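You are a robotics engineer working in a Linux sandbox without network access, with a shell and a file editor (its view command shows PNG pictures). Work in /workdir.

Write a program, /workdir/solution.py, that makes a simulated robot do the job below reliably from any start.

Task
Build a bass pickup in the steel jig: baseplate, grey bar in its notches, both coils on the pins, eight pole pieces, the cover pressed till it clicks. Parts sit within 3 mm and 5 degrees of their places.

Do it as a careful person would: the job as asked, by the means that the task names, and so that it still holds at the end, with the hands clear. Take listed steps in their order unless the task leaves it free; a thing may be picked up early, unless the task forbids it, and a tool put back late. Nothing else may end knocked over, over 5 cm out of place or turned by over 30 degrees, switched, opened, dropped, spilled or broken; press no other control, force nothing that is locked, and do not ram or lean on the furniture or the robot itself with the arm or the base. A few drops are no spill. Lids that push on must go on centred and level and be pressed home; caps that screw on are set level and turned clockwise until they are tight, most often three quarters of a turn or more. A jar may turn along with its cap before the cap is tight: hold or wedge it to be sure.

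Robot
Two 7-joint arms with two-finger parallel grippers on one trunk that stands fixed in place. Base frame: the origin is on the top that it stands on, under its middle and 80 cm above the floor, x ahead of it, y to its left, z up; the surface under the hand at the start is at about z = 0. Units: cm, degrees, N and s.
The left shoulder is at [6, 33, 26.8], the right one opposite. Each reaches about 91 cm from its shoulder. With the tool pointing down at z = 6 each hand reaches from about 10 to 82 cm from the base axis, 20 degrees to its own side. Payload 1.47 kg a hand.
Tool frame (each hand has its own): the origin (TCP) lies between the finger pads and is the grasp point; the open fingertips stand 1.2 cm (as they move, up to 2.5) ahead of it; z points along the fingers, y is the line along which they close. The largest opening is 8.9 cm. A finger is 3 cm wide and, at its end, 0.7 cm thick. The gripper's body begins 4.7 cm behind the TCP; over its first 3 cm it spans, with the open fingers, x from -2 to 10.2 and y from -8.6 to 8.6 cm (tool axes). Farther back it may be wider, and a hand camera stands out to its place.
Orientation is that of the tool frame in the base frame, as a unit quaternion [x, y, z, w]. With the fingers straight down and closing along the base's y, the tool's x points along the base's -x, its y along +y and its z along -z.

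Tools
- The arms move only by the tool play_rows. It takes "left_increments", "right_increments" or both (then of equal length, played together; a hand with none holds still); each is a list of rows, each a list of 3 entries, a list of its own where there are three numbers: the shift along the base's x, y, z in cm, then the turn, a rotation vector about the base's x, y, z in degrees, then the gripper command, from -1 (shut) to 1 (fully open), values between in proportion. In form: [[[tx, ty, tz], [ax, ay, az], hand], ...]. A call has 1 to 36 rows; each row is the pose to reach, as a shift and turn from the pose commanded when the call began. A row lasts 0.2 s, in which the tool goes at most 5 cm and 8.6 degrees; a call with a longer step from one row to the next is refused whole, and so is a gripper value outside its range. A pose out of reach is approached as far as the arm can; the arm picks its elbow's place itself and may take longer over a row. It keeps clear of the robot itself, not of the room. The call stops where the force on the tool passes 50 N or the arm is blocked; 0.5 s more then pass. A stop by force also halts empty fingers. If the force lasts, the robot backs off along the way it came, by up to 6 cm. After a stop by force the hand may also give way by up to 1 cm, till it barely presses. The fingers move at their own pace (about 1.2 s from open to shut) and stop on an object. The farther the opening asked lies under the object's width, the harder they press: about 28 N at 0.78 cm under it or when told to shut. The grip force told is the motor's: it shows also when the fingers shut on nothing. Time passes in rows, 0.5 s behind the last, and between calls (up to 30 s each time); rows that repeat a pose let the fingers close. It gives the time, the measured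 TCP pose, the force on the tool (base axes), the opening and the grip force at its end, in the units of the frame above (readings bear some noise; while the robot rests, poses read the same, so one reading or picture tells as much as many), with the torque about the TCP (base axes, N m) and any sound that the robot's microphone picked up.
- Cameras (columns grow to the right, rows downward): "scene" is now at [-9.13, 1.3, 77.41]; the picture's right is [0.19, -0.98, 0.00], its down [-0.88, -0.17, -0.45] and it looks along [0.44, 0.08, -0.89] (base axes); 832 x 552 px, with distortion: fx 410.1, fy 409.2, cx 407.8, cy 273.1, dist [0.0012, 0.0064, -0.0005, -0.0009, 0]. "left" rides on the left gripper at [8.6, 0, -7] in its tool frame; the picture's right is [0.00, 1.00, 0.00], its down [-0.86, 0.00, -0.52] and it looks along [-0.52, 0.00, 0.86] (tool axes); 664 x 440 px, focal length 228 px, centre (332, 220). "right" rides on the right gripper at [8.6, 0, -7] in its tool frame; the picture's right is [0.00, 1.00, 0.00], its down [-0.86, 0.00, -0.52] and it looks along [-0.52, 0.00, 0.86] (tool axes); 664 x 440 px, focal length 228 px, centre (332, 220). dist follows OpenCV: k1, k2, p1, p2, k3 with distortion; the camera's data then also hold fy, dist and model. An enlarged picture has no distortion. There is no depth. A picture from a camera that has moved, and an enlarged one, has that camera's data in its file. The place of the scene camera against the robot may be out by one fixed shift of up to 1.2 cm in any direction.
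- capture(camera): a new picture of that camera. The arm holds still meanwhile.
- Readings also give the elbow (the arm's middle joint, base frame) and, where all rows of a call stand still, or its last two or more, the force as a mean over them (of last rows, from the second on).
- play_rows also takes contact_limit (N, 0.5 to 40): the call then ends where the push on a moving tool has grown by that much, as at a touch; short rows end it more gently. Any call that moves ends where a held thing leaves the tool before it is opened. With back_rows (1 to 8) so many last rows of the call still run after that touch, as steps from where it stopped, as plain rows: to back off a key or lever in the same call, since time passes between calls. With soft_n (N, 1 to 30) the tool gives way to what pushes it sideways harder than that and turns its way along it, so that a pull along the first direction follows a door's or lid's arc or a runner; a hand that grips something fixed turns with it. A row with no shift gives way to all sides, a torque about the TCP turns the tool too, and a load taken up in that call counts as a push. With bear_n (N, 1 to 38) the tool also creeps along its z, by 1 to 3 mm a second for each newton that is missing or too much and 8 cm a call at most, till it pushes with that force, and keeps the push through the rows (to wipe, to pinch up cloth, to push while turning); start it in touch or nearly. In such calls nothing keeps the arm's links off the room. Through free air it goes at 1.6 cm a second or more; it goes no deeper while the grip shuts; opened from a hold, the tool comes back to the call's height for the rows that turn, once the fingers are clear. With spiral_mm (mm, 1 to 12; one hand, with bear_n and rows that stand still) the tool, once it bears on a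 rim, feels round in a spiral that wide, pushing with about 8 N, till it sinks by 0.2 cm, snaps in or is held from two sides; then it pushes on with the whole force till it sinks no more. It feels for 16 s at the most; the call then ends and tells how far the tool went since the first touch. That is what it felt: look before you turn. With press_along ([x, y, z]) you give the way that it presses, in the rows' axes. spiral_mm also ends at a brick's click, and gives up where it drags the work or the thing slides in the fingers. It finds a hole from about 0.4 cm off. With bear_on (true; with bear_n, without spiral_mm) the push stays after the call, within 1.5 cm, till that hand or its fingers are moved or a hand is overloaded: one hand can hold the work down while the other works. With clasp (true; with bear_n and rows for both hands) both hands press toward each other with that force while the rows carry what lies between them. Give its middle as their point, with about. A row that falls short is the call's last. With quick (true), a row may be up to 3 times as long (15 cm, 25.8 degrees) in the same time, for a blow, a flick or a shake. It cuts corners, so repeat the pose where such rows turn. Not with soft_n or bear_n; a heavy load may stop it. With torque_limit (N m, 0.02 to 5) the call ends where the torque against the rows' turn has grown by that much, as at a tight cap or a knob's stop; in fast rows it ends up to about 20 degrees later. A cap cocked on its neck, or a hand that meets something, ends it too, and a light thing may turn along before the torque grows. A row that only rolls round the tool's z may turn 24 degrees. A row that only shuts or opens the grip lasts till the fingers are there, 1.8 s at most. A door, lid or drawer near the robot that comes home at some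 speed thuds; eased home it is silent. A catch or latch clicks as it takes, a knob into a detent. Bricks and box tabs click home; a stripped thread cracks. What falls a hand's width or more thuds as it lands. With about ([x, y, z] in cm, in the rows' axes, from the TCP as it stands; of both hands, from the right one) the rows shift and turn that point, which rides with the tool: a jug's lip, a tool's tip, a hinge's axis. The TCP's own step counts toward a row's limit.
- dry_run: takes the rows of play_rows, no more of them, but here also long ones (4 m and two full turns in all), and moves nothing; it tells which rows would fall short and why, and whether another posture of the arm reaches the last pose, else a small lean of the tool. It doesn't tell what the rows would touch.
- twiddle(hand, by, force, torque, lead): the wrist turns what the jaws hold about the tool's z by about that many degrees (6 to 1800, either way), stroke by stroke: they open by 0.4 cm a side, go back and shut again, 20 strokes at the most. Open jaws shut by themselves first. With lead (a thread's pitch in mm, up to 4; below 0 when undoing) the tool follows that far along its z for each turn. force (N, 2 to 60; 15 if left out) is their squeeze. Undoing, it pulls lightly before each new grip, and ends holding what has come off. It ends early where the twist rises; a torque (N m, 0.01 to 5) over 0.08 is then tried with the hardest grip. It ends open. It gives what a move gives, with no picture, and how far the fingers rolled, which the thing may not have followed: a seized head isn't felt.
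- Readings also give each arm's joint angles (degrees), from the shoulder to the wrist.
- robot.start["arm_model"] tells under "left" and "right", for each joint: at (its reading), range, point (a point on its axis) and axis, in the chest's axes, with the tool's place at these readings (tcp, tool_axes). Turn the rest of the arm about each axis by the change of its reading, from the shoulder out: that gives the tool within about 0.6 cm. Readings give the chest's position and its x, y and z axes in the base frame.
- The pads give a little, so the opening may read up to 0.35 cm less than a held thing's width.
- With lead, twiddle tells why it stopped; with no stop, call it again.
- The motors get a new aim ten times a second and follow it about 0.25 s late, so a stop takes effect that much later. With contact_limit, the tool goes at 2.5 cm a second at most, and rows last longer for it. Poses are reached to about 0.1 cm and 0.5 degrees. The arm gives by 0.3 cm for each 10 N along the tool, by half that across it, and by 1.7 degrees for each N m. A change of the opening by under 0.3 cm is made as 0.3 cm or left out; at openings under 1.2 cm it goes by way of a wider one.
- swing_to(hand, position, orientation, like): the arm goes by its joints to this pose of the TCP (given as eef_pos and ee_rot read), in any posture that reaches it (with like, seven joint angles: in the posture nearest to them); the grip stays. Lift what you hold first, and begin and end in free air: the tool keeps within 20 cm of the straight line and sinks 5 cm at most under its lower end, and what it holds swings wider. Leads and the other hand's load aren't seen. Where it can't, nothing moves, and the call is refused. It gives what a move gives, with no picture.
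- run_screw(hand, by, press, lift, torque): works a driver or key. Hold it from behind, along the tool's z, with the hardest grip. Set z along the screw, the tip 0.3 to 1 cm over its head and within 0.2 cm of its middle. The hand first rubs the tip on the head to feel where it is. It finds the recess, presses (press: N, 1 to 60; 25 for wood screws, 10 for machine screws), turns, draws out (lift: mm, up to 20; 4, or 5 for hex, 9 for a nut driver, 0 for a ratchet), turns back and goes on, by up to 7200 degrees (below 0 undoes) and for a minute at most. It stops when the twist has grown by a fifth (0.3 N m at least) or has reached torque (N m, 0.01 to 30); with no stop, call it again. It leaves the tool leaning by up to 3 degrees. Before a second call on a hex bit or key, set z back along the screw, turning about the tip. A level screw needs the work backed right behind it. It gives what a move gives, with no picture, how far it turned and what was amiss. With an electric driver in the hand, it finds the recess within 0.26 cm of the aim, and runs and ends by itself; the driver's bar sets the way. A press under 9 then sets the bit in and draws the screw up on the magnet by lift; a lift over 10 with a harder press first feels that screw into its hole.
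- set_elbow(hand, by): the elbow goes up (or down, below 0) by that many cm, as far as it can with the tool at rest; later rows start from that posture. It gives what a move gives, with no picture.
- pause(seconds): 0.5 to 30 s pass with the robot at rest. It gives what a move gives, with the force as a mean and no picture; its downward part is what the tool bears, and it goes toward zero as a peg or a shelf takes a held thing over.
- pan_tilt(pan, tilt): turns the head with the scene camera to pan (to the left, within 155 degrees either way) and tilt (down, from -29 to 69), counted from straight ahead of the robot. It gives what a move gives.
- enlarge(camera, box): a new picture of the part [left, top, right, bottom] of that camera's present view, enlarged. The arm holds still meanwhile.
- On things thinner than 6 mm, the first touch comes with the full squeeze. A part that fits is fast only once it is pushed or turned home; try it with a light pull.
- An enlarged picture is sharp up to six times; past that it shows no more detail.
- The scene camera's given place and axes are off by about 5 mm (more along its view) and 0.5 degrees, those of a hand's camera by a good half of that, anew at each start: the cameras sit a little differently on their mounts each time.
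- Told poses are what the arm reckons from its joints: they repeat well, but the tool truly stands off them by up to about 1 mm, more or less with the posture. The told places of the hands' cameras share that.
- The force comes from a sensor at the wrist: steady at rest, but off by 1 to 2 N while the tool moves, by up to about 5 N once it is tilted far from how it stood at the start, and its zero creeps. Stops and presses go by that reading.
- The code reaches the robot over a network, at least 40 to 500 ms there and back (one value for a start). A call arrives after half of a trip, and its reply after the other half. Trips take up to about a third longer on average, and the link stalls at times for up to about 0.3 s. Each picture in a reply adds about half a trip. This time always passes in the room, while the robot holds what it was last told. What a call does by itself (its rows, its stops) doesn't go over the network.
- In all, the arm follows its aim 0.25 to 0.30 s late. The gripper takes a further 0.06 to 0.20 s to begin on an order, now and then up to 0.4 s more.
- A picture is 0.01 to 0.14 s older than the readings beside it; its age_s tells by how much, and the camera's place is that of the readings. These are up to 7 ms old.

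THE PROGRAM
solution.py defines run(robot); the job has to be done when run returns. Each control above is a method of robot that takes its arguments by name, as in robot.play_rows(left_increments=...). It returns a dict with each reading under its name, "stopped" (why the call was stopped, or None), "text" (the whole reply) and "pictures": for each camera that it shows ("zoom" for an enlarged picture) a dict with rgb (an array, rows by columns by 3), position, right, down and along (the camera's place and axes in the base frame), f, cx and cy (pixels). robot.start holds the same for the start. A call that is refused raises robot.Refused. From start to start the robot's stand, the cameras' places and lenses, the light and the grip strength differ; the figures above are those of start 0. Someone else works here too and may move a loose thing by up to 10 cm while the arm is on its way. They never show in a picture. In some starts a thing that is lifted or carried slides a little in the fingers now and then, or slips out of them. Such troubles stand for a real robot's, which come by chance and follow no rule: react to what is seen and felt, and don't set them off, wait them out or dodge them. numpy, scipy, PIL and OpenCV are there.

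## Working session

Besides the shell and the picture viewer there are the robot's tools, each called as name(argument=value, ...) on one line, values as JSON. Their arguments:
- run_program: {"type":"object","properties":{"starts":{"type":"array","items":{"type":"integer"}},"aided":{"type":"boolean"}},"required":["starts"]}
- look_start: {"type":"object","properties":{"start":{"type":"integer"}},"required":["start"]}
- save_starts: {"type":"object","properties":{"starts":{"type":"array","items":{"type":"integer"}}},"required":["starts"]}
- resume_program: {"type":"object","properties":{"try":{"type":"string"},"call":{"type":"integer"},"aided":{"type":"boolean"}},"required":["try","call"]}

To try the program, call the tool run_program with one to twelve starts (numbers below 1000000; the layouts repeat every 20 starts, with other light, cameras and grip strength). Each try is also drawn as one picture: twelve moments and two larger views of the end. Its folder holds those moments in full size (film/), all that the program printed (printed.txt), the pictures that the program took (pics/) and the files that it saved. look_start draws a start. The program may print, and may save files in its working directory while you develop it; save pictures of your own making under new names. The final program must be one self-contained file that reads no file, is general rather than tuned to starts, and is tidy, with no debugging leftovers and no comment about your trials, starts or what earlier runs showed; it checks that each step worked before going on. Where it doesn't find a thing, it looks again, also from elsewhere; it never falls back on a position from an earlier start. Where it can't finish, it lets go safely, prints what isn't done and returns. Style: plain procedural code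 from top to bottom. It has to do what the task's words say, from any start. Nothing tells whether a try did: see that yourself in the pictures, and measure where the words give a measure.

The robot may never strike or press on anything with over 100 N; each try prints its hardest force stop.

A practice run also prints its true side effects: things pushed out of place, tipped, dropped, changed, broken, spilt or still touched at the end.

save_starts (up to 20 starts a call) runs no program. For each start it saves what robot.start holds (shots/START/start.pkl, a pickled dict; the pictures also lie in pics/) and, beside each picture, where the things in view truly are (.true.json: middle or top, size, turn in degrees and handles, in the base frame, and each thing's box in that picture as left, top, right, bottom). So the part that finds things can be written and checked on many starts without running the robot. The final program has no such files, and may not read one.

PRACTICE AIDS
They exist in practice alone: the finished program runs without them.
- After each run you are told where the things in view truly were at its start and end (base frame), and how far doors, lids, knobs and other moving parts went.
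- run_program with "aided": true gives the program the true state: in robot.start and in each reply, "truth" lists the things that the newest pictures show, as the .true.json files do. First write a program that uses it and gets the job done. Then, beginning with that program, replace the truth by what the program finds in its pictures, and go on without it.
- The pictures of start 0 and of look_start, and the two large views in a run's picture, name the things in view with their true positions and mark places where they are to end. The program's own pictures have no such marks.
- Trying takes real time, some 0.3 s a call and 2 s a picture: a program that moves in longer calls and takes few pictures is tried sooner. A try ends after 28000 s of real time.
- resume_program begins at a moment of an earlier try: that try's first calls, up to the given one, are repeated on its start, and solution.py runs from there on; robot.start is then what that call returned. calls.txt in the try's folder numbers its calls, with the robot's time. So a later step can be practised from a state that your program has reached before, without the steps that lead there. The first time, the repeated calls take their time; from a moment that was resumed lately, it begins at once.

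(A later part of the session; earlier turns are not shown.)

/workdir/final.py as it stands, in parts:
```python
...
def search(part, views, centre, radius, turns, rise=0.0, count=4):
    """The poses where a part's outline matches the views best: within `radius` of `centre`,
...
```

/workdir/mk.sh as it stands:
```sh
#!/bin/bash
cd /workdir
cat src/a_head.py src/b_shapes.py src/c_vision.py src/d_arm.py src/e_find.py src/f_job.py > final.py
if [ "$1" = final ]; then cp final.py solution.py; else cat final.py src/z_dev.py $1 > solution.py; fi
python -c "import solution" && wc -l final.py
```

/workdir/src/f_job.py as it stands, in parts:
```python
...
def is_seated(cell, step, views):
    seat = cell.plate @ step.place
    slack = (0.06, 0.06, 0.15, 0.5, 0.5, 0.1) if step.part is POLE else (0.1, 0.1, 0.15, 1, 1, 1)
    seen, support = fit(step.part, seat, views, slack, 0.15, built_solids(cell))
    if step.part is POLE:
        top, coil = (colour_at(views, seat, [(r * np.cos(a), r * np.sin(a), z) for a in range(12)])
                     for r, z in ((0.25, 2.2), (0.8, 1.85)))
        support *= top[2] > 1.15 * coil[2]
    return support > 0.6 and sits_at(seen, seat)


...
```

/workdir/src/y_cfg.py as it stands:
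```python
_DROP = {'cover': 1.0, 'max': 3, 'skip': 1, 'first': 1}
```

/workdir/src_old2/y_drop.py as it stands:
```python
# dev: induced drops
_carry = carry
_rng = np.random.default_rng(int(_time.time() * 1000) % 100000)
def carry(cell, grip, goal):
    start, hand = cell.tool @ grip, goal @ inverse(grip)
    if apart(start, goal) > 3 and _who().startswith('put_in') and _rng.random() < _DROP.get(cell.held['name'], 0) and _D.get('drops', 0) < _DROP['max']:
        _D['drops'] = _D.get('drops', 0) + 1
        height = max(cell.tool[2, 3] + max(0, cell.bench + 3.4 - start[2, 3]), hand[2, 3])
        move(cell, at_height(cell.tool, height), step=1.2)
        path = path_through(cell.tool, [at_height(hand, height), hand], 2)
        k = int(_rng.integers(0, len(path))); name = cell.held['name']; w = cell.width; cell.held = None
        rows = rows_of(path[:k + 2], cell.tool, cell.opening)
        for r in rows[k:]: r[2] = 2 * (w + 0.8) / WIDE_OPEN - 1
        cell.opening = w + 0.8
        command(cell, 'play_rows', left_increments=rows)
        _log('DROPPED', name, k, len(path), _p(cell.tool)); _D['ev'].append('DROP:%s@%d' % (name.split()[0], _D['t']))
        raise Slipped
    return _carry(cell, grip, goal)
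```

```bash
cd /workdir && grep -v '^[0-9]*    \.' runs/036_start32/log.txt | grep -v 'PIC\|FAKE\|  pole \|inspect\|look_at\|is_seated' | awk '$1>100' | cut -c1-130 | head -90
```

```text
126 SLIPPED carry<carry (28.13 13.53 7.41 y-89.8 t0.1)
143   found baseplate 0.87/0.82 (28.71 16.51 3.84 y89.6 t0.1) ok
170   best confirm<confirm baseplate 0.84 (28.74 16.50 3.85 y89.6 t0.2) d [ 0.03 -0.    0.01] [-0.1 -0.1 -0. ]
170   found baseplate 0.84/0.83 (28.74 16.50 3.85 y89.6 t0.2) ok
170 CONFIRM baseplate weak 0.83 (28.74 16.50 3.85 y89.6 t0.0)
170 CHOSE baseplate (28.74 16.50 3.85 y89.6 t0.0)
191   best measure_grip<put_in baseplate 0.89 (28.31 13.33 5.24 y89.9 t0.2) d [ 0.03 -0.06  0.05] [-0.2  0.   0. ]
196 LOWER baseplate True off [ 0.02 -0.01  0.35] 
203 CHOSE bar (20.75 36.49 2.31 y90.0 t0.0)
234 CHOSE bar (34.70 36.48 1.64 y-89.8 t0.0)
257   best measure_grip<put_in bar 0.90 (28.23 13.44 5.77 y89.7 t0.4) d [0.04 0.02 0.02] [ 0.1  0.  -0. ]
269 LOWER bar True off [ 0.05  0.15 -0.02] SPIRAL from [ 0.06 -0.08  0.51]
276 CHOSE coil (31.69 25.93 1.64 y0.0 t0.0)
296   best measure_grip<put_in coil 0.91 (29.45 13.51 6.54 y90.3 t0.1) d [ 0.01 -0.02  0.  ] [-0.1  0.  -0. ]
302 LOWER first coil True off [ 0.06 -0.01  0.  ] 
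308 CHOSE coil (26.69 36.46 1.64 y90.0 t0.0)
320 SLIPPED carry<carry (26.68 36.47 9.90 y-90.0 t0.3)
332   found coil 0.97/0.91 (26.76 36.45 1.70 y90.1 t0.1) ok
352   best confirm<confirm coil 0.97 (26.76 36.46 1.69 y90.2 t0.3) d [-0.    0.01 -0.01] [-0.1  0.2  0. ]
352   found coil 0.97/0.96 (26.76 36.46 1.69 y90.2 t0.3) ok
352 CONFIRM coil weak 0.96 (26.76 36.46 1.64 y90.2 t0.0)
352 CHOSE coil (26.76 36.46 1.64 y90.2 t0.0)
372   best measure_grip<put_in coil 0.88 (27.04 13.46 6.69 y90.0 t0.4) d [-0.01  0.02  0.06] [ 0.2 -0.  -0. ]
386 LOWER second coil True off [-0.16 -0.04  0.42] SPIRAL from [ 0.08 -0.07  0.83]
393 CHOSE pole piece (24.88 0.93 1.64 y90.0 t0.0)
410   best measure_grip<put_in pole piece 0.91 (29.47 10.44 7.20 y90.1 t0.8) d [ 0.03 -0.1   0.04] [-0.8 -0.4 -0. ]
417 LOWER pole piece 1 True off [ 0.08 -0.02  0.54] 
424 CHOSE pole piece (20.67 0.95 1.64 y90.0 t0.0)
441   best measure_grip<put_in pole piece 0.89 (26.99 10.54 7.09 y89.8 t0.4) d [ 0.05 -0.01 -0.  ] [-0.4 -0.5 -0. ]
449 LOWER pole piece 2 True off [ 0.04 -0.04  0.47] 
456 CHOSE pole piece (24.89 -3.28 1.64 y90.0 t0.0)
468 SLIPPED carry<carry (24.95 -3.22 10.83 y-90.2 t0.2)
479   found fallen pole piece 0.00/0.00 (30.57 -13.94 0.68 y0.0 t0.0) ok
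493   best confirm<confirm fallen pole piece 0.46 (30.59 -14.42 0.95 y-0.3 t1.4) d [ 0.02 -0.48  0.27] [-0.  -1.4 -0.3]
493 CONFIRM fallen pole piece weak -1.00 None
493   found pole piece 0.79/0.68 (24.88 -3.23 1.64 y90.0 t0.0) ok
507   best confirm<confirm pole piece 0.94 (24.91 -3.27 1.72 y90.0 t0.8) d [ 0.03 -0.04  0.09] [-0.8 -0.  -0. ]
507   found pole piece 0.94/0.94 (24.91 -3.27 1.72 y90.0 t0.8) ok
507 CONFIRM pole piece weak 0.94 (24.91 -3.27 1.64 y90.0 t0.0)
507 CHOSE pole piece (24.91 -3.27 1.64 y90.0 t0.0)
529   best measure_grip<put_in pole piece 0.90 (29.53 12.33 7.12 y90.2 t0.9) d [ 0.01 -0.09  0.09] [-0.9  0.1 -0. ]
536 LOWER pole piece 3 True off [ 0.02 -0.1   0.6 ] 
542 CHOSE pole piece (20.68 -3.25 1.64 y90.0 t0.0)
560   best measure_grip<put_in pole piece 0.90 (27.03 12.48 7.06 y89.8 t0.7) d [ 0.06 -0.01  0.02] [-0.9 -0.1 -0. ]
572 LOWER pole piece 4 True off [-0.03  0.25  0.5 ] SPIRAL from [ 0.03 -0.11  1.82]
578 CHOSE pole piece (24.88 -7.46 1.64 y90.0 t0.0)
597   best measure_grip<put_in pole piece 0.93 (29.50 14.38 7.12 y90.2 t0.8) d [ 0.04 -0.08  0.08] [-1.  -0.3 -0. ]
605 LOWER pole piece 5 True off [ 0.01 -0.06  0.57] 
611 CHOSE pole piece (20.69 -7.46 1.64 y90.0 t0.0)
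630   best measure_grip<put_in pole piece 0.89 (26.91 14.43 7.13 y90.2 t0.6) d [-0.01 -0.01  0.  ] [-0.7  0.2  0. ]
638 LOWER pole piece 6 True off [-0.02 -0.02  0.35] 
644 CHOSE pole piece (24.87 -11.67 1.64 y90.0 t0.0)
664   best measure_grip<put_in pole piece 0.93 (29.50 16.12 7.11 y89.8 t1.2) d [ 0.02 -0.11  0.  ] [-1.1 -0.1 -0. ]
671 LOWER pole piece 7 True off [0.08 0.1  0.48] 
678 CHOSE pole piece (20.71 -11.69 1.64 y90.0 t0.0)
697   best measure_grip<put_in pole piece 0.93 (27.01 16.12 7.09 y90.0 t1.3) d [ 0.02 -0.11 -0.  ] [-1.3 -0.1 -0. ]
704 LOWER pole piece 8 True off [-0.04 -0.    0.44] 
711 CHOSE cover (32.99 -0.03 1.64 y-0.1 t0.0)
734 DROPPED cover 11 13 (28.25 13.46 9.76 y-89.8 t0.1)
748   found cover 0.89/0.83 (28.92 12.25 5.58 y94.7 t20.7) ok
785   best confirm<confirm cover 0.89 (28.93 12.26 5.57 y94.8 t20.8) d [ 0.01  0.02 -0.01] [0.2 0.  0. ]
785   found cover 0.89/0.85 (28.93 12.26 5.57 y94.8 t20.8) ok
785 CONFIRM cover weak 0.85 (28.93 12.26 5.57 y94.8 t20.8)
785 CHOSE cover (28.93 12.26 5.57 y94.8 t20.8)
803 SLIPPED carry<carry (34.76 36.75 9.55 y-90.4 t4.9)
816   found cover 0.98/0.96 (33.22 33.46 1.68 y90.1 t0.1) ok
838   best confirm<confirm cover 0.91 (33.23 33.45 1.69 y90.1 t0.5) d [ 0.02 -0.    0.01] [-0.3  0.3 -0. ]
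838   found cover 0.91/0.93 (33.23 33.45 1.69 y90.1 t0.5) ok
838 CONFIRM cover weak 0.93 (33.23 33.45 1.64 y90.1 t0.0)
838 CHOSE cover (33.23 33.45 1.64 y90.1 t0.0)
859 DROPPED cover 2 12 (31.36 26.19 9.73 y-90.3 t0.3)
868   found cover 0.93/0.85 (32.20 28.66 1.68 y87.8 t0.2) ok
894   best confirm<confirm cover 0.95 (32.22 28.68 1.70 y87.8 t0.4) d [0.02 0.01 0.02] [-0.1 -0.   0. ]
894   found cover 0.95/0.96 (32.22 28.68 1.70 y87.8 t0.4) ok
894 CONFIRM cover weak 0.96 (32.22 28.68 1.64 y87.8 t0.0)
894 CHOSE cover (32.22 28.68 1.64 y87.8 t0.0)
915 DROPPED cover 2 9 (30.25 21.10 9.74 y-91.5 t0.3)
930   found cover 0.90/0.86 (31.14 24.30 2.83 y94.1 t12.6) ok
966   best confirm<confirm cover 0.90 (31.17 24.29 2.86 y94.0 t12.6) d [ 0.02 -0.01  0.03] [-0.  -0.1 -0. ]
966   found cover 0.90/0.91 (31.17 24.29 2.86 y94.0 t12.6) ok
966 CONFIRM cover weak 0.91 (31.17 24.29 2.86 y94.0 t12.6)
966 CHOSE cover (31.17 24.29 2.86 y94.0 t12.6)
997 CHOSE cover (34.59 36.47 1.64 y90.1 t0.0)
1014   best measure_grip<put_in cover 0.88 (28.26 13.54 7.04 y90.0 t0.2) d [-0.01  0.02 -0.01] [-0.   0.2  0. ]
1022 LOWER cover True off [0.02 0.01 0.06] 
1036 REAL {'pan_': 1, 'capt': 2, 'enla': 152, 'play': 944, 'swin': 12, 'playC': 287} cpu 263
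```

```bash
cd /workdir && for p in baseplate bar coil cover; do echo $p; grep -h "fit is_seated<is_seated $p " runs/02[4-9]*/log.txt runs/03[0-46]*/log.txt | awk '{print $5}' | sort -n | tr '\n' ' '; echo; done; echo poles; grep -h '  pole [1-8] ' runs/02[7-9]*/log.txt runs/03[0-46]*/log.txt | python -c "
import sys,re,collections
a=collections.defaultdict(list)
for l in sys.stdin:
    m=re.search(r'pole (\d) (\d) ([\d.]+) .*blue ([\d.naif]+)',l); a[m[2]].append((float(m[3]),float(m[4])))
import numpy as np
for k,v in a.items():
    v=np.array(v); print(k,len(v),np.percentile(v[:,0],[0,1,5,50,95,99,100]).round(2),np.percentile(v[:,1],[0,1,5,50,95,99,100]).round(2))
"
```

```text
baseplate
0.37 0.38 0.46 0.86 0.87 0.87 0.88 0.89 0.90 0.90 0.90 0.90 0.91 0.91 0.91 0.92 0.92 0.92 0.93 
bar
0.20 0.23 0.23 0.79 0.84 0.84 0.84 0.86 0.86 0.86 0.87 0.89 0.89 0.89 0.90 0.91 
coil
0.20 0.24 0.82 0.85 0.85 0.86 0.87 0.87 0.88 0.88 0.89 0.89 0.89 0.90 0.91 0.91 0.92 0.92 0.92 0.93 0.93 0.93 0.93 0.93 0.94 0.94 
cover
0.24 0.27 0.27 0.28 0.30 0.31 0.31 0.60 0.63 0.82 0.86 0.87 0.87 0.89 0.89 0.90 0.90 0.90 0.91 0.91 
poles
1 431 [0.75 0.8  0.83 0.88 0.92 0.93 0.94] [1.89 1.98 2.06 3.37 4.34 4.51 4.64]
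0 345 [0.51 0.54 0.57 0.69 0.77 0.8  0.81] [0.01 0.01 0.02 0.04 0.09 0.11 0.15]
```

```bash
cd /workdir && sed -i 's/    return support > 0.6 and sits_at(seen, seat)/    return support > (0.6 if step.part is POLE else 0.7) and sits_at(seen, seat)/' src/f_job.py && echo "_DROP = {'pole piece': 0.6, 'max': 4, 'skip': 0, 'first': 1}" > src/y_cfg.py && ./mk.sh "src/y_drop.py src/y_cfg.py"
```

```text
1077 final.py
```

run_program(starts=[33,35,36,37])

```text
start 33: the program ran to its end; ended at 2294 s after 1180 calls; force stops 0; side effects: none; picture: runs/037_start33/film.png
truly, at the start (base frame, cm): brass baseplate middle [34.7, 21.5, 2.5], turned -90.0 degrees; grey bar middle [20.8, 21.5, 2.6], turned -90.0 degrees; copper coil middle [26.7, 21.5, 2.2], turned -90.0 degrees; copper coil middle [31.7, 11.0, 2.2], turned 0.0 degrees; pole piece middle [20.7, -14.0, 2.7], turned -90.0 degrees; pole piece middle [20.7, -18.2, 2.7], turned -90.0 degrees; pole piece middle [20.7, -26.6, 2.7], turned -90.0 degrees; pole piece middle [24.9, -14.0, 2.7], turned -90.0 degrees; pole piece middle [24.9, -18.2, 2.7], turned -90.0 degrees; pole piece middle [24.9, -22.4, 2.7], turned -90.0 degrees; pole piece middle [24.9, -26.6, 2.7], turned -90.0 degrees; black pickup cover middle [33.0, -15.0, 2.7], turned 0.0 degrees; pencil middle [47.5, 7.0, 0.8], turned -82.0 degrees; black neck bolt middle [45.0, 24.0, 4.0], turned -98.0 degrees; steel threaded insert middle [42.5, -15.0, 1.0], turned -70.0 degrees; long hex key middle [42.6, -28.6, 1.4], turned -12.0 degrees
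truly, at the end (base frame, cm): brass baseplate middle [28.1, -1.5, 4.3], turned -90.0 degrees; copper coil middle [26.9, -1.5, 5.0], turned -90.0 degrees; copper coil middle [29.4, -1.5, 5.0], turned -90.0 degrees; pole piece middle [26.9, -4.3, 4.9], turned -90.0 degrees; pole piece middle [26.8, -2.4, 4.9], turned -90.0 degrees; pole piece middle [-5.7, -9.7, 0.5], turned -178.0 degrees; pole piece middle [26.9, -0.5, 4.9], turned -91.0 degrees; black pickup cover middle [33.0, -15.0, 2.7], turned 0.0 degrees; black neck bolt middle [45.0, 24.0, 4.0], turned -98.0 degrees; mahogany trial block middle [45.0, 24.0, 1.8], turned -98.0 degrees; pencil middle [47.5, 7.0, 0.8], turned -82.0 degrees; neck ferrule middle [60.0, 17.0, 0.7], turned -90.0 degrees; neck ferrule middle [60.0, 14.2, 0.7], turned -90.0 degrees; yellow cloth middle [30.7, 40.9, 2.0], its own corners [[34.5, 42.6, 0.1], [28.2, 49.8, 0.1], [34.8, 43.8, 0.1], [28.2, 29.6, 0.4]], 23% lying open; neck bolt middle [62.0, 21.4, 0.8], turned -160.0 degrees; neck bolt middle [61.5, 26.2, 0.8], turned -156.0 degrees
truly, parts that move: left bench drawer slides from 0 (shut) to 340 (open) mm: 0 at the start, 0 to 0 on the way, 0 at the end; right bench drawer slides from 0 (shut) to 340 (open) mm: 0 at the start, 0 to 0 on the way, 0 at the end
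Stopped: no pole piece can be found. Not done: pole piece 8, cover
t 2293.9 real 3387 pics 519 DROP:pole@238 DROP:pole@257 lost:pole piece@263 DROP:pole@373 lost:pole piece@382 DROP:pole@1242 lost:pole piece@1244 pole5:spiral

start 35: the program ran to its end; ended at 4056 s after 1871 calls; force stops 0; side effects: none; picture: runs/037_start35/film.png
truly, at the start (base frame, cm): brass baseplate middle [34.7, 21.5, 2.5], turned -90.0 degrees; grey bar middle [20.8, 21.5, 2.6], turned -90.0 degrees; copper coil middle [26.7, 21.5, 2.2], turned -90.0 degrees; copper coil middle [31.7, 11.0, 2.2], turned 0.0 degrees; pole piece middle [20.7, -14.0, 2.7], turned -90.0 degrees; pole piece middle [20.7, -18.2, 2.7], turned -90.0 degrees; pole piece middle [20.7, -22.4, 2.7], turned -90.0 degrees; pole piece middle [20.7, -26.6, 2.7], turned -90.0 degrees; pole piece middle [24.9, -14.0, 2.7], turned -90.0 degrees; pole piece middle [24.9, -18.2, 2.7], turned -90.0 degrees; pole piece middle [24.9, -22.4, 2.7], turned -90.0 degrees; pole piece middle [24.9, -26.6, 2.7], turned -90.0 degrees; black pickup cover middle [33.0, -15.0, 2.7], turned 0.0 degrees; black neck bolt middle [45.0, 24.0, 4.0], turned -98.0 degrees; pencil middle [47.5, 7.0, 0.8], turned -82.0 degrees; mahogany trial block middle [45.0, 24.0, 1.8], turned -98.0 degrees
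truly, at the end (base frame, cm): brass baseplate middle [28.2, -1.6, 4.3], turned -90.0 degrees; grey bar middle [28.3, -1.6, 4.1], turned -90.0 degrees; copper coil middle [27.0, -1.6, 5.0], turned -90.0 degrees; copper coil middle [29.5, -1.6, 5.0], turned -90.0 degrees; pole piece middle [29.5, -4.4, 4.9], turned -89.0 degrees; pole piece middle [27.0, -2.5, 4.9], turned -92.0 degrees; pole piece middle [29.5, -2.5, 4.9], turned -85.0 degrees; pole piece middle [29.5, 1.3, 4.9], turned -89.0 degrees; pole piece middle [28.7, -10.5, 2.5], turned 118.0 degrees; pole piece middle [27.0, -4.4, 4.9], turned -103.0 degrees; pole piece middle [29.5, -0.6, 4.9], turned 38.0 degrees; pole piece middle [27.0, -0.6, 4.9], turned -88.0 degrees; black pickup cover middle [33.0, -15.1, 2.7], turned 0.0 degrees; black neck bolt middle [45.0, 24.0, 4.0], turned -98.0 degrees; mahogany trial block middle [45.0, 24.0, 1.8], turned -98.0 degrees; yellow cloth middle [30.7, 40.9, 2.0], its own corners [[34.5, 42.6, 0.1], [28.2, 49.8, 0.1], [34.8, 43.8, 0.1], [28.2, 29.6, 0.4]], 23% lying open
truly, parts that move: left bench drawer slides from 0 (shut) to 340 (open) mm: 0 at the start, 0 to 0 on the way, 0 at the end; right bench drawer slides from 0 (shut) to 340 (open) mm: 0 at the start, 0 to 0 on the way, 0 at the end
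Stopped: no pole piece can be found. Not done: pole piece 8, cover
t 4055.7 real 5439 pics 858 DROP:pole@284 lost:pole piece@292 DROP:pole@1500 lost:pole piece@1507 lost:pole piece@1576 DROP:pole@1698 lost:pole piece@1709 DROP:pole@1791 lost:pole piece@1794 pole5:spiral lost:pole piece@3096

start 36: the program ran to its end; ended at 458 s after 240 calls; force stops 0; side effects: none; picture: runs/037_start36/film.png
truly, at the start (base frame, cm): brass baseplate middle [34.7, 21.5, 2.5], turned -90.0 degrees; grey bar middle [20.8, 21.5, 2.6], turned -90.0 degrees; copper coil middle [26.7, 21.5, 2.2], turned -90.0 degrees; copper coil middle [31.7, 11.0, 2.2], turned 0.0 degrees; pole piece middle [20.7, -14.0, 2.7], turned -90.0 degrees; pole piece middle [20.7, -18.2, 2.7], turned -90.0 degrees; pole piece middle [20.7, -22.4, 2.7], turned -90.0 degrees; pole piece middle [20.7, -26.6, 2.7], turned -90.0 degrees; pole piece middle [24.9, -14.0, 2.7], turned -90.0 degrees; pole piece middle [24.9, -18.2, 2.7], turned -90.0 degrees; pole piece middle [24.9, -22.4, 2.7], turned -90.0 degrees; pole piece middle [24.9, -26.6, 2.7], turned -90.0 degrees; black pickup cover middle [33.0, -15.0, 2.7], turned 0.0 degrees; black neck bolt middle [45.0, 24.0, 4.0], turned -98.0 degrees; mahogany trial block middle [45.0, 24.0, 1.8], turned -98.0 degrees; pencil middle [47.5, 7.0, 0.8], turned -82.0 degrees
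truly, at the end (base frame, cm): brass baseplate middle [28.2, -1.6, 4.3], turned -90.0 degrees; grey bar middle [28.2, -1.6, 4.1], turned -90.0 degrees; copper coil middle [27.0, -1.6, 5.0], turned -90.0 degrees; copper coil middle [29.4, -1.6, 5.0], turned -90.0 degrees; pole piece middle [26.1, -4.3, 6.1], turned 79.0 degrees; pole piece middle [20.7, -18.2, 2.7], turned -90.0 degrees; pole piece middle [20.7, -22.4, 2.7], turned -90.0 degrees; pole piece middle [20.7, -26.6, 2.7], turned -90.0 degrees; pole piece middle [29.4, -4.5, 4.9], turned -91.0 degrees; pole piece middle [24.9, -18.3, 2.7], turned -90.0 degrees; pole piece middle [24.9, -22.5, 2.7], turned -90.0 degrees; pole piece middle [24.9, -26.7, 2.7], turned -90.0 degrees; black pickup cover middle [33.0, -15.1, 2.7], turned 0.0 degrees; steel pickup jig middle [28.2, -1.6, 2.7], turned -90.0 degrees; pickup assembly board middle [28.2, -1.6, 2.3], turned -90.0 degrees; cardboard sheet middle [33.8, -2.0, 0.2], turned -89.0 degrees
truly, parts that move: left bench drawer slides from 0 (shut) to 340 (open) mm: 0 at the start, 0 to 0 on the way, 0 at the end
Stopped: the fallen pole piece can't be carried. Not done: pole piece 2, pole piece 3, pole piece 4, pole piece 5, pole piece 6, pole piece 7, pole piece 8, cover
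t 458.2 real 650 pics 71 DROP:pole@271 lost:pole piece@277 lost:pole piece@331

start 37: the program ran to its end; ended at 830 s after 446 calls; force stops 0; side effects: none; picture: runs/037_start37/film.png
truly, at the start (base frame, cm): brass baseplate middle [34.7, 21.5, 2.5], turned -90.0 degrees; grey bar middle [20.8, 21.5, 2.6], turned -90.0 degrees; copper coil middle [26.7, 21.5, 2.2], turned -90.0 degrees; copper coil middle [31.7, 11.0, 2.2], turned 0.0 degrees; pole piece middle [20.7, -14.0, 2.7], turned -90.0 degrees; pole piece middle [20.7, -18.2, 2.7], turned -90.0 degrees; pole piece middle [20.7, -22.4, 2.7], turned -90.0 degrees; pole piece middle [20.7, -26.6, 2.7], turned -90.0 degrees; pole piece middle [24.9, -14.0, 2.7], turned -90.0 degrees; pole piece middle [24.9, -18.2, 2.7], turned -90.0 degrees; pole piece middle [24.9, -22.4, 2.7], turned -90.0 degrees; pole piece middle [24.9, -26.6, 2.7], turned -90.0 degrees; black pickup cover middle [33.0, -15.0, 2.7], turned 0.0 degrees; steel pickup jig middle [28.2, -1.5, 2.7], turned -90.0 degrees; pencil middle [47.5, 7.0, 0.8], turned -82.0 degrees; cardboard sheet middle [33.8, -2.0, 0.2], turned -89.0 degrees
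truly, at the end (base frame, cm): brass baseplate middle [28.3, -1.6, 4.3], turned -90.0 degrees; copper coil middle [27.0, -1.6, 5.0], turned -90.0 degrees; copper coil middle [29.5, -1.6, 5.0], turned -90.0 degrees; pole piece middle [29.5, -0.7, 4.9], turned 101.0 degrees; pole piece middle [27.0, -4.4, 4.9], turned -92.0 degrees; pole piece middle [27.0, -2.5, 4.9], turned -90.0 degrees; pole piece middle [27.0, 1.3, 4.9], turned -90.0 degrees; pole piece middle [29.5, -4.4, 4.9], turned -91.0 degrees; pole piece middle [27.0, -0.6, 4.9], turned 158.0 degrees; pole piece middle [29.5, -2.5, 4.9], turned -89.0 degrees; pole piece middle [29.5, 1.2, 4.9], turned -90.0 degrees; black pickup cover middle [28.3, -1.6, 4.9], turned -91.0 degrees; steel pickup jig middle [28.3, -1.6, 2.7], turned -90.0 degrees; pickup assembly board middle [28.3, -1.6, 2.3], turned -90.0 degrees; cardboard sheet middle [33.9, -2.1, 0.2], turned -89.0 degrees; brass threaded insert middle [45.6, -6.6, 1.0], turned -70.0 degrees
truly, parts that move: left bench drawer slides from 0 (shut) to 340 (open) mm: 0 at the start, 0 to 0 on the way, 0 at the end; right bench drawer slides from 0 (shut) to 340 (open) mm: 0 at the start, 0 to 0 on the way, 0 at the end
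The pickup is built and its cover has clicked.
t 829.5 real 1273 pics 133 lost:baseplate@92 first coil:spiral DROP:pole@321 lost:pole piece@326 DROP:pole@394 lost:pole piece@396 DROP:pole@503 lost:pole piece@505 DROP:pole@545 lost:pole piece@548
```

```bash
cd /workdir && awk '/DROPPED/{c++} c>=1' runs/037_start36/log.txt | grep -v 'overlook\|FAKE\|  pole \|inspect' | cut -c1-180 | head -70; grep -h 'DROPPED' runs/037*/log.txt
```

```text
271 DROPPED pole piece 4 7 (26.86 -4.51 10.70 y-90.2 t0.5)
273    . set_fingers<let_go  (26.86 -4.53 10.69 y89.8 t0.4) w 2.59 F [-0.1, -0.4, 0.4]   [27, 4, 34, 135, -3, 42, -27]
274    . let_go<fit_part  (26.82 -4.54 11.69 y89.8 t0.4) w 2.59 F [-0.5, 0.0, 0.2]   [27, 2, 34, 134, -2, 44, -28]
284   found pole piece 0.79/0.63 (25.19 -7.22 3.84 y90.0 t0.0) ok
300   best confirm<confirm pole piece 0.94 (25.20 -7.29 3.89 y89.9 t1.2) d [ 0.01 -0.08  0.05] [-1.   0.5 -0.1]
300   found pole piece 0.94/0.90 (25.20 -7.29 3.89 y89.9 t1.2) ok
300 CONFIRM pole piece weak 0.90 (25.20 -7.29 3.89 y89.9 t0.0)
300 CHOSE pole piece (25.20 -7.29 3.89 y89.9 t0.0)
306    . travel<pick  (25.14 -7.30 12.62 y89.8 t0.2) w 1.8 F [0.1, -0.5, 0.5]   [27, 5, 38, 130, -4, 46, -22]
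306 PIC 51 look_at<pick
306   best look_at<pick pole piece 0.96 (25.22 -7.28 3.89 y89.9 t0.0) d [ 0.01  0.01 -0.  ] [-0.  0.  0.]
308    . travel<pick  (25.28 -7.29 12.59 y90.2 t0.3) w 1.8 F [0.0, -0.3, 0.4]   [27, 5, 38, 131, -4, 46, -23]
312    . pick<fit_part  (25.17 -7.31 8.19 y90.2 t0.1) w 1.8 F [-0.4, 0.2, 1.4] 17 force on the tool changed  [28, 11, 36, 133, -10, 39, -18]
312    . pick<fit_part  (25.18 -7.30 8.29 y90.2 t0.3) w 1.8 F [0.1, 0.1, 0.4]   [28, 11, 36, 133, -10, 39, -18]
312 PIC 52 look_at<pick
312   best look_at<pick pole piece 0.93 (25.21 -7.26 3.89 y89.9 t0.0) d [-0.    0.02 -0.  ] [0. 0. 0.]
316    . travel<pick  (25.20 -7.25 12.54 y179.8 t0.3) w 1.8 F [-0.2, -0.2, 0.0]   [31, 5, 33, 130, -3, 46, 67]
321    . pick<fit_part  (25.28 -7.24 8.19 y179.8 t0.4) w 1.84 F [0.0, 0.0, 1.6] 17 force on the tool changed  [32, 11, 32, 132, -9, 39, 70]
322    . pick<fit_part  (25.28 -7.25 8.19 y179.7 t0.3) w 1.84 F [0.1, 0.0, 1.0]   [32, 11, 32, 132, -9, 39, 70]
322 PIC 53 look_at<pick
322   best look_at<pick pole piece 0.99 (25.25 -7.18 3.89 y89.9 t0.0) d [ 0.04  0.08 -0.  ] [-0.  0.  0.]
324    . set_fingers<pick  (25.27 -7.35 8.44 y179.7 t0.2) w 0.0 F [0.0, 0.0, 3.9]   [32, 10, 32, 132, -8, 39, 70]
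325    . set_fingers<let_go  (25.35 -7.34 8.49 y179.5 t0.3) w 0.79 F [0.0, -1.2, 4.4]   [32, 10, 32, 133, -8, 39, 70]
326    . let_go<pick  (25.18 -7.23 11.36 y179.7 t0.2) w 0.79 F [0.1, -0.2, 0.2]   [32, 6, 33, 132, -4, 44, 68]
338   found fallen pole piece 0.00/0.00 (23.23 -11.01 1.56 y80.0 t0.0) ok
351   best confirm<confirm fallen pole piece 0.90 (23.27 -11.08 1.66 y79.4 t0.2) d [ 0.04 -0.08  0.09] [ 0.2 -0.  -0.6]
351   found fallen pole piece 0.90/0.85 (23.27 -11.08 1.66 y79.4 t0.2) ok
351 CONFIRM fallen pole piece weak 0.85 (23.27 -11.08 1.61 y79.4 t0.0)
351 CHOSE fallen pole piece (23.27 -11.08 1.61 y79.4 t0.0)
354    . travel<pick  (23.20 -11.08 9.07 y79.3 t0.4) w 1.8 F [0.0, -0.6, 0.4]   [31, 16, 38, 126, -14, 43, -22]
354 PIC 62 look_at<pick
354   best look_at<pick fallen pole piece 0.88 (23.25 -11.04 1.62 y79.3 t0.0) d [-0.02  0.04  0.  ] [ 0.  -0.  -0.1]
356    . travel<pick  (23.08 -12.48 9.18 y79.5 t2.7) w 1.8 F [0.0, -0.1, 0.4]   [34, 19, 37, 121, -18, 48, -18]
360    . pick<fit_part  (22.96 -12.61 4.88 y79.4 t3.2) w 1.8 F [0.2, -0.1, 1.5] 17 force on the tool changed  [37, 25, 34, 121, -23, 43, -14]
361    . pick<fit_part  (22.96 -12.61 4.88 y79.4 t3.2) w 1.8 F [0.0, -0.7, 0.8]   [37, 25, 34, 121, -23, 43, -14]
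361 PIC 63 look_at<pick
361   best look_at<pick fallen pole piece 0.89 (23.28 -11.08 1.62 y79.6 t0.0) d [ 0.03 -0.03  0.  ] [ 0.  -0.   0.3]
363    . travel<pick  (23.58 -9.62 9.19 y79.3 t0.3) w 1.8 F [-0.1, -0.6, 0.3]   [29, 13, 39, 129, -12, 42, -24]
366    . pick<fit_part  (23.53 -9.71 6.31 y79.4 t0.1) w 1.8 F [-0.6, -0.6, 0.8] 12 force on the tool changed  [31, 17, 37, 130, -17, 38, -21]
367    . pick<fit_part  (23.54 -9.70 6.31 y79.3 t0.1) w 1.8 F [-0.3, -0.7, 0.8]   [31, 17, 37, 130, -17, 38, -21]
367 PIC 64 look_at<pick
367   best look_at<pick fallen pole piece 0.96 (23.30 -11.07 1.62 y79.6 t0.0) d [0.01 0.01 0.  ] [ 0. -0. -0.]
369    . travel<pick  (23.26 -9.99 9.23 y90.4 t0.4) w 2.2 F [-0.1, -0.4, 0.5]   [31, 13, 38, 129, -12, 42, -13]
372    . pick<fit_part  (23.34 -9.98 6.29 y90.4 t0.5) w 2.2 F [0.1, 0.1, 1.0] 12 force on the tool changed  [33, 17, 35, 129, -17, 38, -9]
373    . pick<fit_part  (23.22 -9.95 6.37 y90.3 t0.5) w 2.2 F [0.2, -0.6, 0.5]   [33, 17, 35, 129, -17, 38, -9]
373 PIC 65 look_at<pick
373   best look_at<pick fallen pole piece 0.96 (23.29 -11.07 1.62 y79.2 t0.0) d [-0. -0.  0.] [ 0.  -0.  -0.3]
377    . travel<pick  (22.27 -11.04 9.11 y179.7 t0.2) w 3.2 F [0.1, -0.2, 0.8]   [44, 13, 26, 127, -9, 42, 76]
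381    . pick<fit_part  (22.12 -11.11 4.77 y179.7 t0.1) w 3.2 F [0.1, -0.2, 1.2] 17 force on the tool changed  [46, 19, 24, 128, -13, 35, 79]
382    . pick<fit_part  (22.11 -11.11 4.86 y179.7 t0.2) w 3.2 F [-0.1, -0.7, 0.9]   [46, 18, 24, 128, -13, 35, 79]
382 PIC 66 look_at<pick
382   best look_at<pick fallen pole piece 0.97 (23.27 -11.05 1.62 y79.1 t0.0) d [-0.03  0.02  0.  ] [-0.   0.  -0.1]
386    . travel<pick  (23.32 -12.11 9.17 y89.8 t0.4) w 2.2 F [0.3, -0.3, 0.6]   [33, 17, 37, 124, -15, 44, -10]
390    . pick<fit_part  (23.27 -12.19 4.79 y89.9 t0.2) w 2.2 F [0.1, 0.1, 1.5] 17 force on the tool changed  [35, 23, 34, 125, -21, 38, -6]
391    . pick<fit_part  (23.26 -12.21 4.92 y89.9 t0.2) w 2.2 F [0.0, -0.2, 0.2]   [35, 23, 34, 125, -21, 38, -6]
391 PIC 67 look_at<pick
391   best look_at<pick fallen pole piece 0.92 (23.28 -11.08 1.63 y79.4 t0.0) d [ 0.02 -0.03  0.  ] [ 0.  -0.   0.2]
395    . travel<pick  (24.36 -11.01 9.11 y179.7 t0.4) w 3.2 F [0.2, -0.1, 0.4]   [43, 14, 24, 126, -8, 42, 73]
398    . pick<fit_part  (24.49 -11.03 5.47 y179.8 t0.1) w 3.2 F [-0.1, -0.1, 0.4] 15 force on the tool changed  [44, 19, 23, 126, -12, 37, 75]
399    . pick<fit_part  (24.39 -11.13 5.57 y179.7 t0.1) w 3.2 F [-0.2, -0.3, 0.7]   [45, 19, 23, 126, -12, 37, 76]
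399 PIC 68 look_at<pick
399   best look_at<pick fallen pole piece 0.92 (23.25 -11.06 1.63 y79.0 t0.0) d [-0.03  0.02  0.  ] [-0.   0.  -0.4]
403    . travel<pick  (23.33 -10.64 9.60 y90.1 t35.1) w 2.2 F [1.0, 0.5, -0.3]   [-11, 20, 75, 153, 7, -9, -40]
407    . pick<fit_part  (23.18 -10.69 4.55 y89.2 t35.0) w 2.2 F [0.7, 0.7, 0.4]   [8, 28, 55, 152, 8, -19, -45]
407 PIC 69 look_at<pick
407   best look_at<pick fallen pole piece 0.88 (23.28 -11.05 1.63 y78.9 t0.0) d [0.03 0.   0.  ] [ 0.  -0.  -0.1]
410    . set_fingers<pick  (23.15 -10.68 4.55 y89.2 t35.0) w 0.95 F [0.4, 0.3, 0.3]   [8, 28, 55, 152, 8, -19, -45]
411    . carry<carry  (23.17 -10.68 9.83 y89.1 t35.0) w 0.95 F [0.7, 0.3, 0.1]   [-12, 19, 76, 153, 5, -9, -38]
416    . carry<carry  (31.55 11.33 9.67 y100.5 t35.0) w 0.92 F [0.2, -0.4, 0.0]   [-91, 49, 92, 168, -66, 16, -16]
422    . set_aside<fit_part  (31.66 11.37 4.55 y100.5 t35.0) w 0.92 F [0.3, 0.0, 1.2] 28 force on the tool changed  [-60, 27, 60, 164, -75, -12, -8]
238 DROPPED pole piece 6 7 (29.55 -4.50 10.88 y-89.8 t0.1)
258 DROPPED pole piece 1 7 (23.93 -9.12 10.82 y-90.0 t0.2)
373 DROPPED pole piece 7 8 (27.05 -4.58 10.80 y-90.0 t0.2)
1242 DROPPED pole piece 1 9 (23.03 -12.96 10.76 y-90.2 t0.3)
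285 DROPPED pole piece 4 7 (29.48 -4.35 10.84 y-89.8 t0.3)
1500 DROPPED pole piece 9 10 (29.39 -2.61 10.90 y-89.5 t0.3)
1698 DROPPED pole piece 10 12 (29.49 -2.51 10.81 y-90.1 t0.3)
1791 DROPPED pole piece 2 12 (23.96 -15.12 10.79 y-90.4 t0.2)
271 DROPPED pole piece 4 7 (26.86 -4.51 10.70 y-90.2 t0.5)
321 DROPPED pole piece 1 7 (23.88 -9.18 10.75 y-90.0 t0.1)
394 DROPPED pole piece 2 8 (26.05 -10.33 10.80 y-90.5 t0.4)
503 DROPPED pole piece 1 9 (23.06 -13.06 10.77 y-90.2 t0.1)
546 DROPPED pole piece 1 8 (24.21 -10.87 10.78 y-90.4 t0.3)
```

```bash
cd /workdir && awk '/DROPPED/{c++} c>=1' runs/037_start35/log.txt | grep -v '^[0-9]*    \.\|overlook\|FAKE\|  pole \|inspect\|PIC\|measure_grip' | cut -c1-120 | grep -v 'None\|best confirm<confirm.* 0\.[0-4]\|found fallen pole piece 0.00' | head -90
```

```text
285 DROPPED pole piece 4 7 (29.48 -4.35 10.84 y-89.8 t0.3)
439   found pole piece 0.62/0.42 (30.65 -25.84 -0.27 y90.0 t0.0) ok
457   found pole piece 0.57/0.44 (30.33 -22.11 0.12 y90.0 t0.0) ok
499   found pole piece 0.64/0.47 (20.29 -14.79 3.05 y90.0 t0.0) ok
521   found pole piece 0.84/0.92 (20.74 -14.01 1.67 y90.0 t0.4) ok
521   found pole piece 0.59/0.51 (19.68 -26.67 4.96 y90.0 t0.0) ok
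532   found pole piece 0.58/0.45 (20.21 -18.88 3.28 y90.0 t0.0) ok
542   best confirm<confirm pole piece 0.94 (20.77 -18.27 1.79 y90.0 t0.4) d [ 0.56  0.61 -1.5 ] [-0.4 -0.1 -0. ]
542   found pole piece 0.94/0.94 (20.77 -18.27 1.79 y90.0 t0.4) ok
542   found pole piece 0.56/0.51 (19.70 -15.93 4.99 y90.0 t0.0) ok
552   found pole piece 0.55/0.45 (19.90 -22.97 4.26 y90.0 t0.0) ok
563   best confirm<confirm pole piece 0.56 (19.86 -22.45 2.19 y89.9 t25.6) d [-0.04  0.53 -2.06] [ 3.2 25.4  0.7]
563   found pole piece 0.54/0.46 (21.19 -22.13 0.20 y90.0 t0.0) ok
573   found pole piece 0.93/0.95 (20.75 -22.41 1.75 y90.0 t0.4) ok
573   found pole piece 0.53/0.48 (19.69 -19.52 4.94 y90.0 t0.0) ok
593   found pole piece 0.85/0.65 (35.88 -28.12 0.65 y90.0 t0.0) ok
611   found pole piece 0.76/0.64 (36.43 -27.68 3.39 y90.0 t0.0) ok
621   found pole piece 0.92/0.92 (36.57 -27.89 2.28 y89.9 t9.8) ok
621   found pole piece 0.69/0.65 (36.76 -27.46 5.10 y90.0 t0.0) ok
631   found pole piece 0.68/0.65 (35.89 -22.04 0.75 y90.0 t0.0) ok
641   found pole piece 0.86/0.93 (36.26 -23.36 2.16 y90.0 t18.6) ok
641   found pole piece 0.66/0.56 (35.90 -26.08 0.77 y90.0 t0.0) ok
651   found pole piece 0.65/0.55 (35.85 -24.05 0.54 y90.0 t0.0) ok
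660   found pole piece 0.92/0.91 (36.22 -25.55 2.24 y90.0 t11.1) ok
660   found pole piece 0.64/0.53 (35.02 -27.22 6.75 y90.0 t0.0) ok
670   best confirm<confirm pole piece 0.57 (34.26 -25.82 4.98 y94.3 t31.9) d [-0.76  1.41 -1.77] [ 19.  -25.6  -0. ]
670   found pole piece 0.64/0.55 (36.70 -25.88 5.18 y90.0 t0.0) ok
679   found pole piece 0.56/0.54 (36.78 -24.16 5.24 y90.0 t0.0) ok
689   best confirm<confirm pole piece 0.68 (36.45 -23.64 3.45 y91.8 t23.5) d [-0.33  0.51 -1.79] [ 20.2 -12.   -0.4]
689   found pole piece 0.55/0.36 (34.98 -25.71 6.69 y90.0 t0.0) ok
746   found pole piece 0.55/0.43 (29.65 -28.50 2.19 y90.0 t0.0) ok
901   best confirm<confirm fallen pole piece 0.84 (28.75 -10.17 2.28 y86.4 t29.6) d [0.21 0.53 1.7 ] [53.6  0.  -3.3]
1016   found pole piece 0.56/0.20 (28.75 -9.91 1.15 y90.0 t0.0) ok
1048   best confirm<confirm fallen pole piece 0.79 (28.77 -10.24 2.24 y88.3 t23.0) d [-0.33 -1.58  2.26] [-13.    0.8  -
1128   found pole piece 0.69/0.62 (30.71 -25.85 -0.32 y90.0 t0.0) ok
1145   found pole piece 0.67/0.47 (30.34 -22.08 -0.00 y90.0 t0.0) ok
1155   found pole piece 0.54/0.41 (30.88 -26.24 2.62 y90.0 t0.0) ok
1166   found pole piece 0.52/0.43 (24.55 -22.02 0.45 y90.0 t0.0) ok
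1176   found pole piece 0.95/0.97 (24.96 -22.45 1.77 y90.0 t0.5) ok
1176   found pole piece 0.51/0.37 (24.52 -17.54 0.37 y90.0 t0.0) ok
1186   found pole piece 0.95/0.96 (24.94 -18.21 1.74 y90.0 t0.1) ok
1186   found pole piece 0.51/0.41 (25.33 -18.90 3.07 y90.0 t0.0) ok
1197   found pole piece 0.94/0.97 (24.96 -18.23 1.76 y90.0 t0.1) ok
1208   best confirm<confirm fallen pole piece 0.53 (35.62 -22.84 4.40 y48.8 t38.8) d [-0.08 -0.03 -0.08] [-2.5  1.4 -0.7
1382 CHOSE pole piece (20.68 -13.99 1.68 y90.0 t0.0)
1411   best look_at<pick pole piece 0.95 (20.77 -13.98 1.68 y90.0 t0.0) d [0.09 0.01 0.  ] [-0. -0.  0.]
1418   best look_at<pick pole piece 0.97 (20.77 -13.97 1.68 y90.0 t0.0) d [-0.01  0.01  0.  ] [ 0.  0. -0.]
1434 LOWER pole piece 1 True off [0.02 0.02 0.52] 
1446 CHOSE pole piece (24.88 -18.19 1.68 y90.0 t0.0)
1450   best look_at<pick pole piece 0.96 (24.96 -18.22 1.68 y90.0 t0.0) d [ 0.08 -0.03  0.  ] [-0.  0. -0.]
1457   best look_at<pick pole piece 0.97 (24.96 -18.14 1.68 y90.0 t0.0) d [-0.01  0.08  0.  ] [0. 0. 0.]
1473 LOWER pole piece 2 True off [-0.01  0.01  0.59] 
1481 CHOSE pole piece (20.68 -18.19 1.68 y90.0 t0.0)
1485   best look_at<pick pole piece 0.96 (20.77 -18.19 1.68 y90.0 t0.0) d [0.09 0.   0.  ] [-0. -0. -0.]
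1492   best look_at<pick pole piece 0.97 (20.75 -18.15 1.68 y90.0 t0.0) d [-0.02  0.04  0.  ] [ 0.  0. -0.]
1500 DROPPED pole piece 9 10 (29.39 -2.61 10.90 y-89.5 t0.3)
1564   found fallen pole piece 0.56/0.31 (29.87 -3.02 7.22 y91.3 t34.3) ok
1564 CONFIRM fallen pole piece weak 0.31 (29.87 -3.02 7.22 y91.3 t34.3)
1564 CHOSE fallen pole piece (29.87 -3.02 7.22 y91.3 t34.3)
1568   best look_at<pick fallen pole piece 0.51 (29.91 -3.07 7.25 y91.8 t34.3) d [ 0.04 -0.05  0.03] [-0.   0.2  0.3]
1626   best confirm<confirm fallen pole piece 0.70 (28.76 -10.34 2.23 y89.8 t18.5) d [-0.04 -0.25 -1.35] [-17.4   1.6   
1626   found pole piece 0.81/0.79 (29.38 -2.62 5.54 y91.0 t20.9) ok
1646   found pole piece 0.92/0.93 (29.40 -2.55 5.43 y90.9 t20.3) ok
1646 CONFIRM pole piece weak 0.93 (29.40 -2.55 5.43 y90.9 t20.3)
1646 CHOSE pole piece (29.40 -2.55 5.43 y90.9 t20.3)
1654   best look_at<pick pole piece 0.97 (29.40 -2.53 5.43 y90.9 t20.3) d [-0.    0.02  0.  ] [-0.  0.  0.]
1660   best look_at<pick pole piece 0.90 (29.44 -2.55 5.43 y90.9 t20.3) d [ 0.04 -0.02  0.  ] [-0.  0. -0.]
1680 CHOSE pole piece (24.88 -22.39 1.68 y90.0 t0.0)
1683   best look_at<pick pole piece 0.96 (24.96 -22.42 1.68 y90.0 t0.0) d [ 0.08 -0.03  0.  ] [-0.  0. -0.]
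1690   best look_at<pick pole piece 0.98 (24.96 -22.34 1.68 y90.0 t0.0) d [0.   0.07 0.  ] [ 0.  0. -0.]
1698 DROPPED pole piece 10 12 (29.49 -2.51 10.81 y-90.1 t0.3)
1732   found fallen pole piece 0.67/0.60 (28.01 -2.82 5.84 y136.7 t8.4) ok
1732 CONFIRM fallen pole piece weak 0.60 (28.01 -2.82 5.84 y136.7 t8.4)
1732 CHOSE fallen pole piece (28.01 -2.82 5.84 y136.7 t8.4)
1738   best look_at<pick fallen pole piece 0.84 (28.03 -2.82 5.83 y135.7 t8.4) d [ 0.02 -0.   -0.  ] [-0.1  0.1 -1. ]
1746   best look_at<pick fallen pole piece 0.73 (28.10 -2.89 5.82 y134.8 t8.4) d [ 0.08 -0.07 -0.01] [-0.1  0.1 -0.8]
1754   best look_at<pick fallen pole piece 0.82 (28.04 -2.85 5.80 y134.8 t8.4) d [-0.06  0.04 -0.01] [-0.   0.  -0.1]
1773 CHOSE pole piece (20.68 -22.39 1.68 y90.0 t0.0)
1777   best look_at<pick pole piece 0.97 (20.75 -22.39 1.68 y90.0 t0.0) d [0.06 0.   0.  ] [ 0.  0. -0.]
1784   best look_at<pick pole piece 0.96 (20.77 -22.37 1.68 y90.0 t0.0) d [0.02 0.02 0.  ] [ 0.  0. -0.]
1791 DROPPED pole piece 2 12 (23.96 -15.12 10.79 y-90.4 t0.2)
1834   found pole piece 0.75/0.62 (22.66 -18.02 2.47 y90.0 t0.0) ok
1848   found pole piece 0.94/0.94 (22.67 -18.03 2.47 y90.0 t0.5) ok
1848 CONFIRM pole piece weak 0.94 (22.67 -18.03 2.47 y90.0 t0.0)
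1848 CHOSE pole piece (22.67 -18.03 2.47 y90.0 t0.0)
1854   best look_at<pick pole piece 0.99 (22.70 -18.02 2.47 y90.0 t0.0) d [0.03 0.01 0.  ] [-0.  0. -0.]
1861   best look_at<pick pole piece 1.00 (22.71 -18.00 2.47 y90.0 t0.0) d [0.   0.02 0.  ] [ 0.  0. -0.]
1878 LOWER pole piece 3 True off [ 0.08 -0.06  0.61] 
1885 CHOSE pole piece (26.74 21.45 1.68 y89.8 t0.0)
1890   best look_at<pick pole piece 0.93 (26.78 21.47 1.68 y89.8 t0.0) d [0.04 0.02 0.  ] [ 0.  0. -0.]
```

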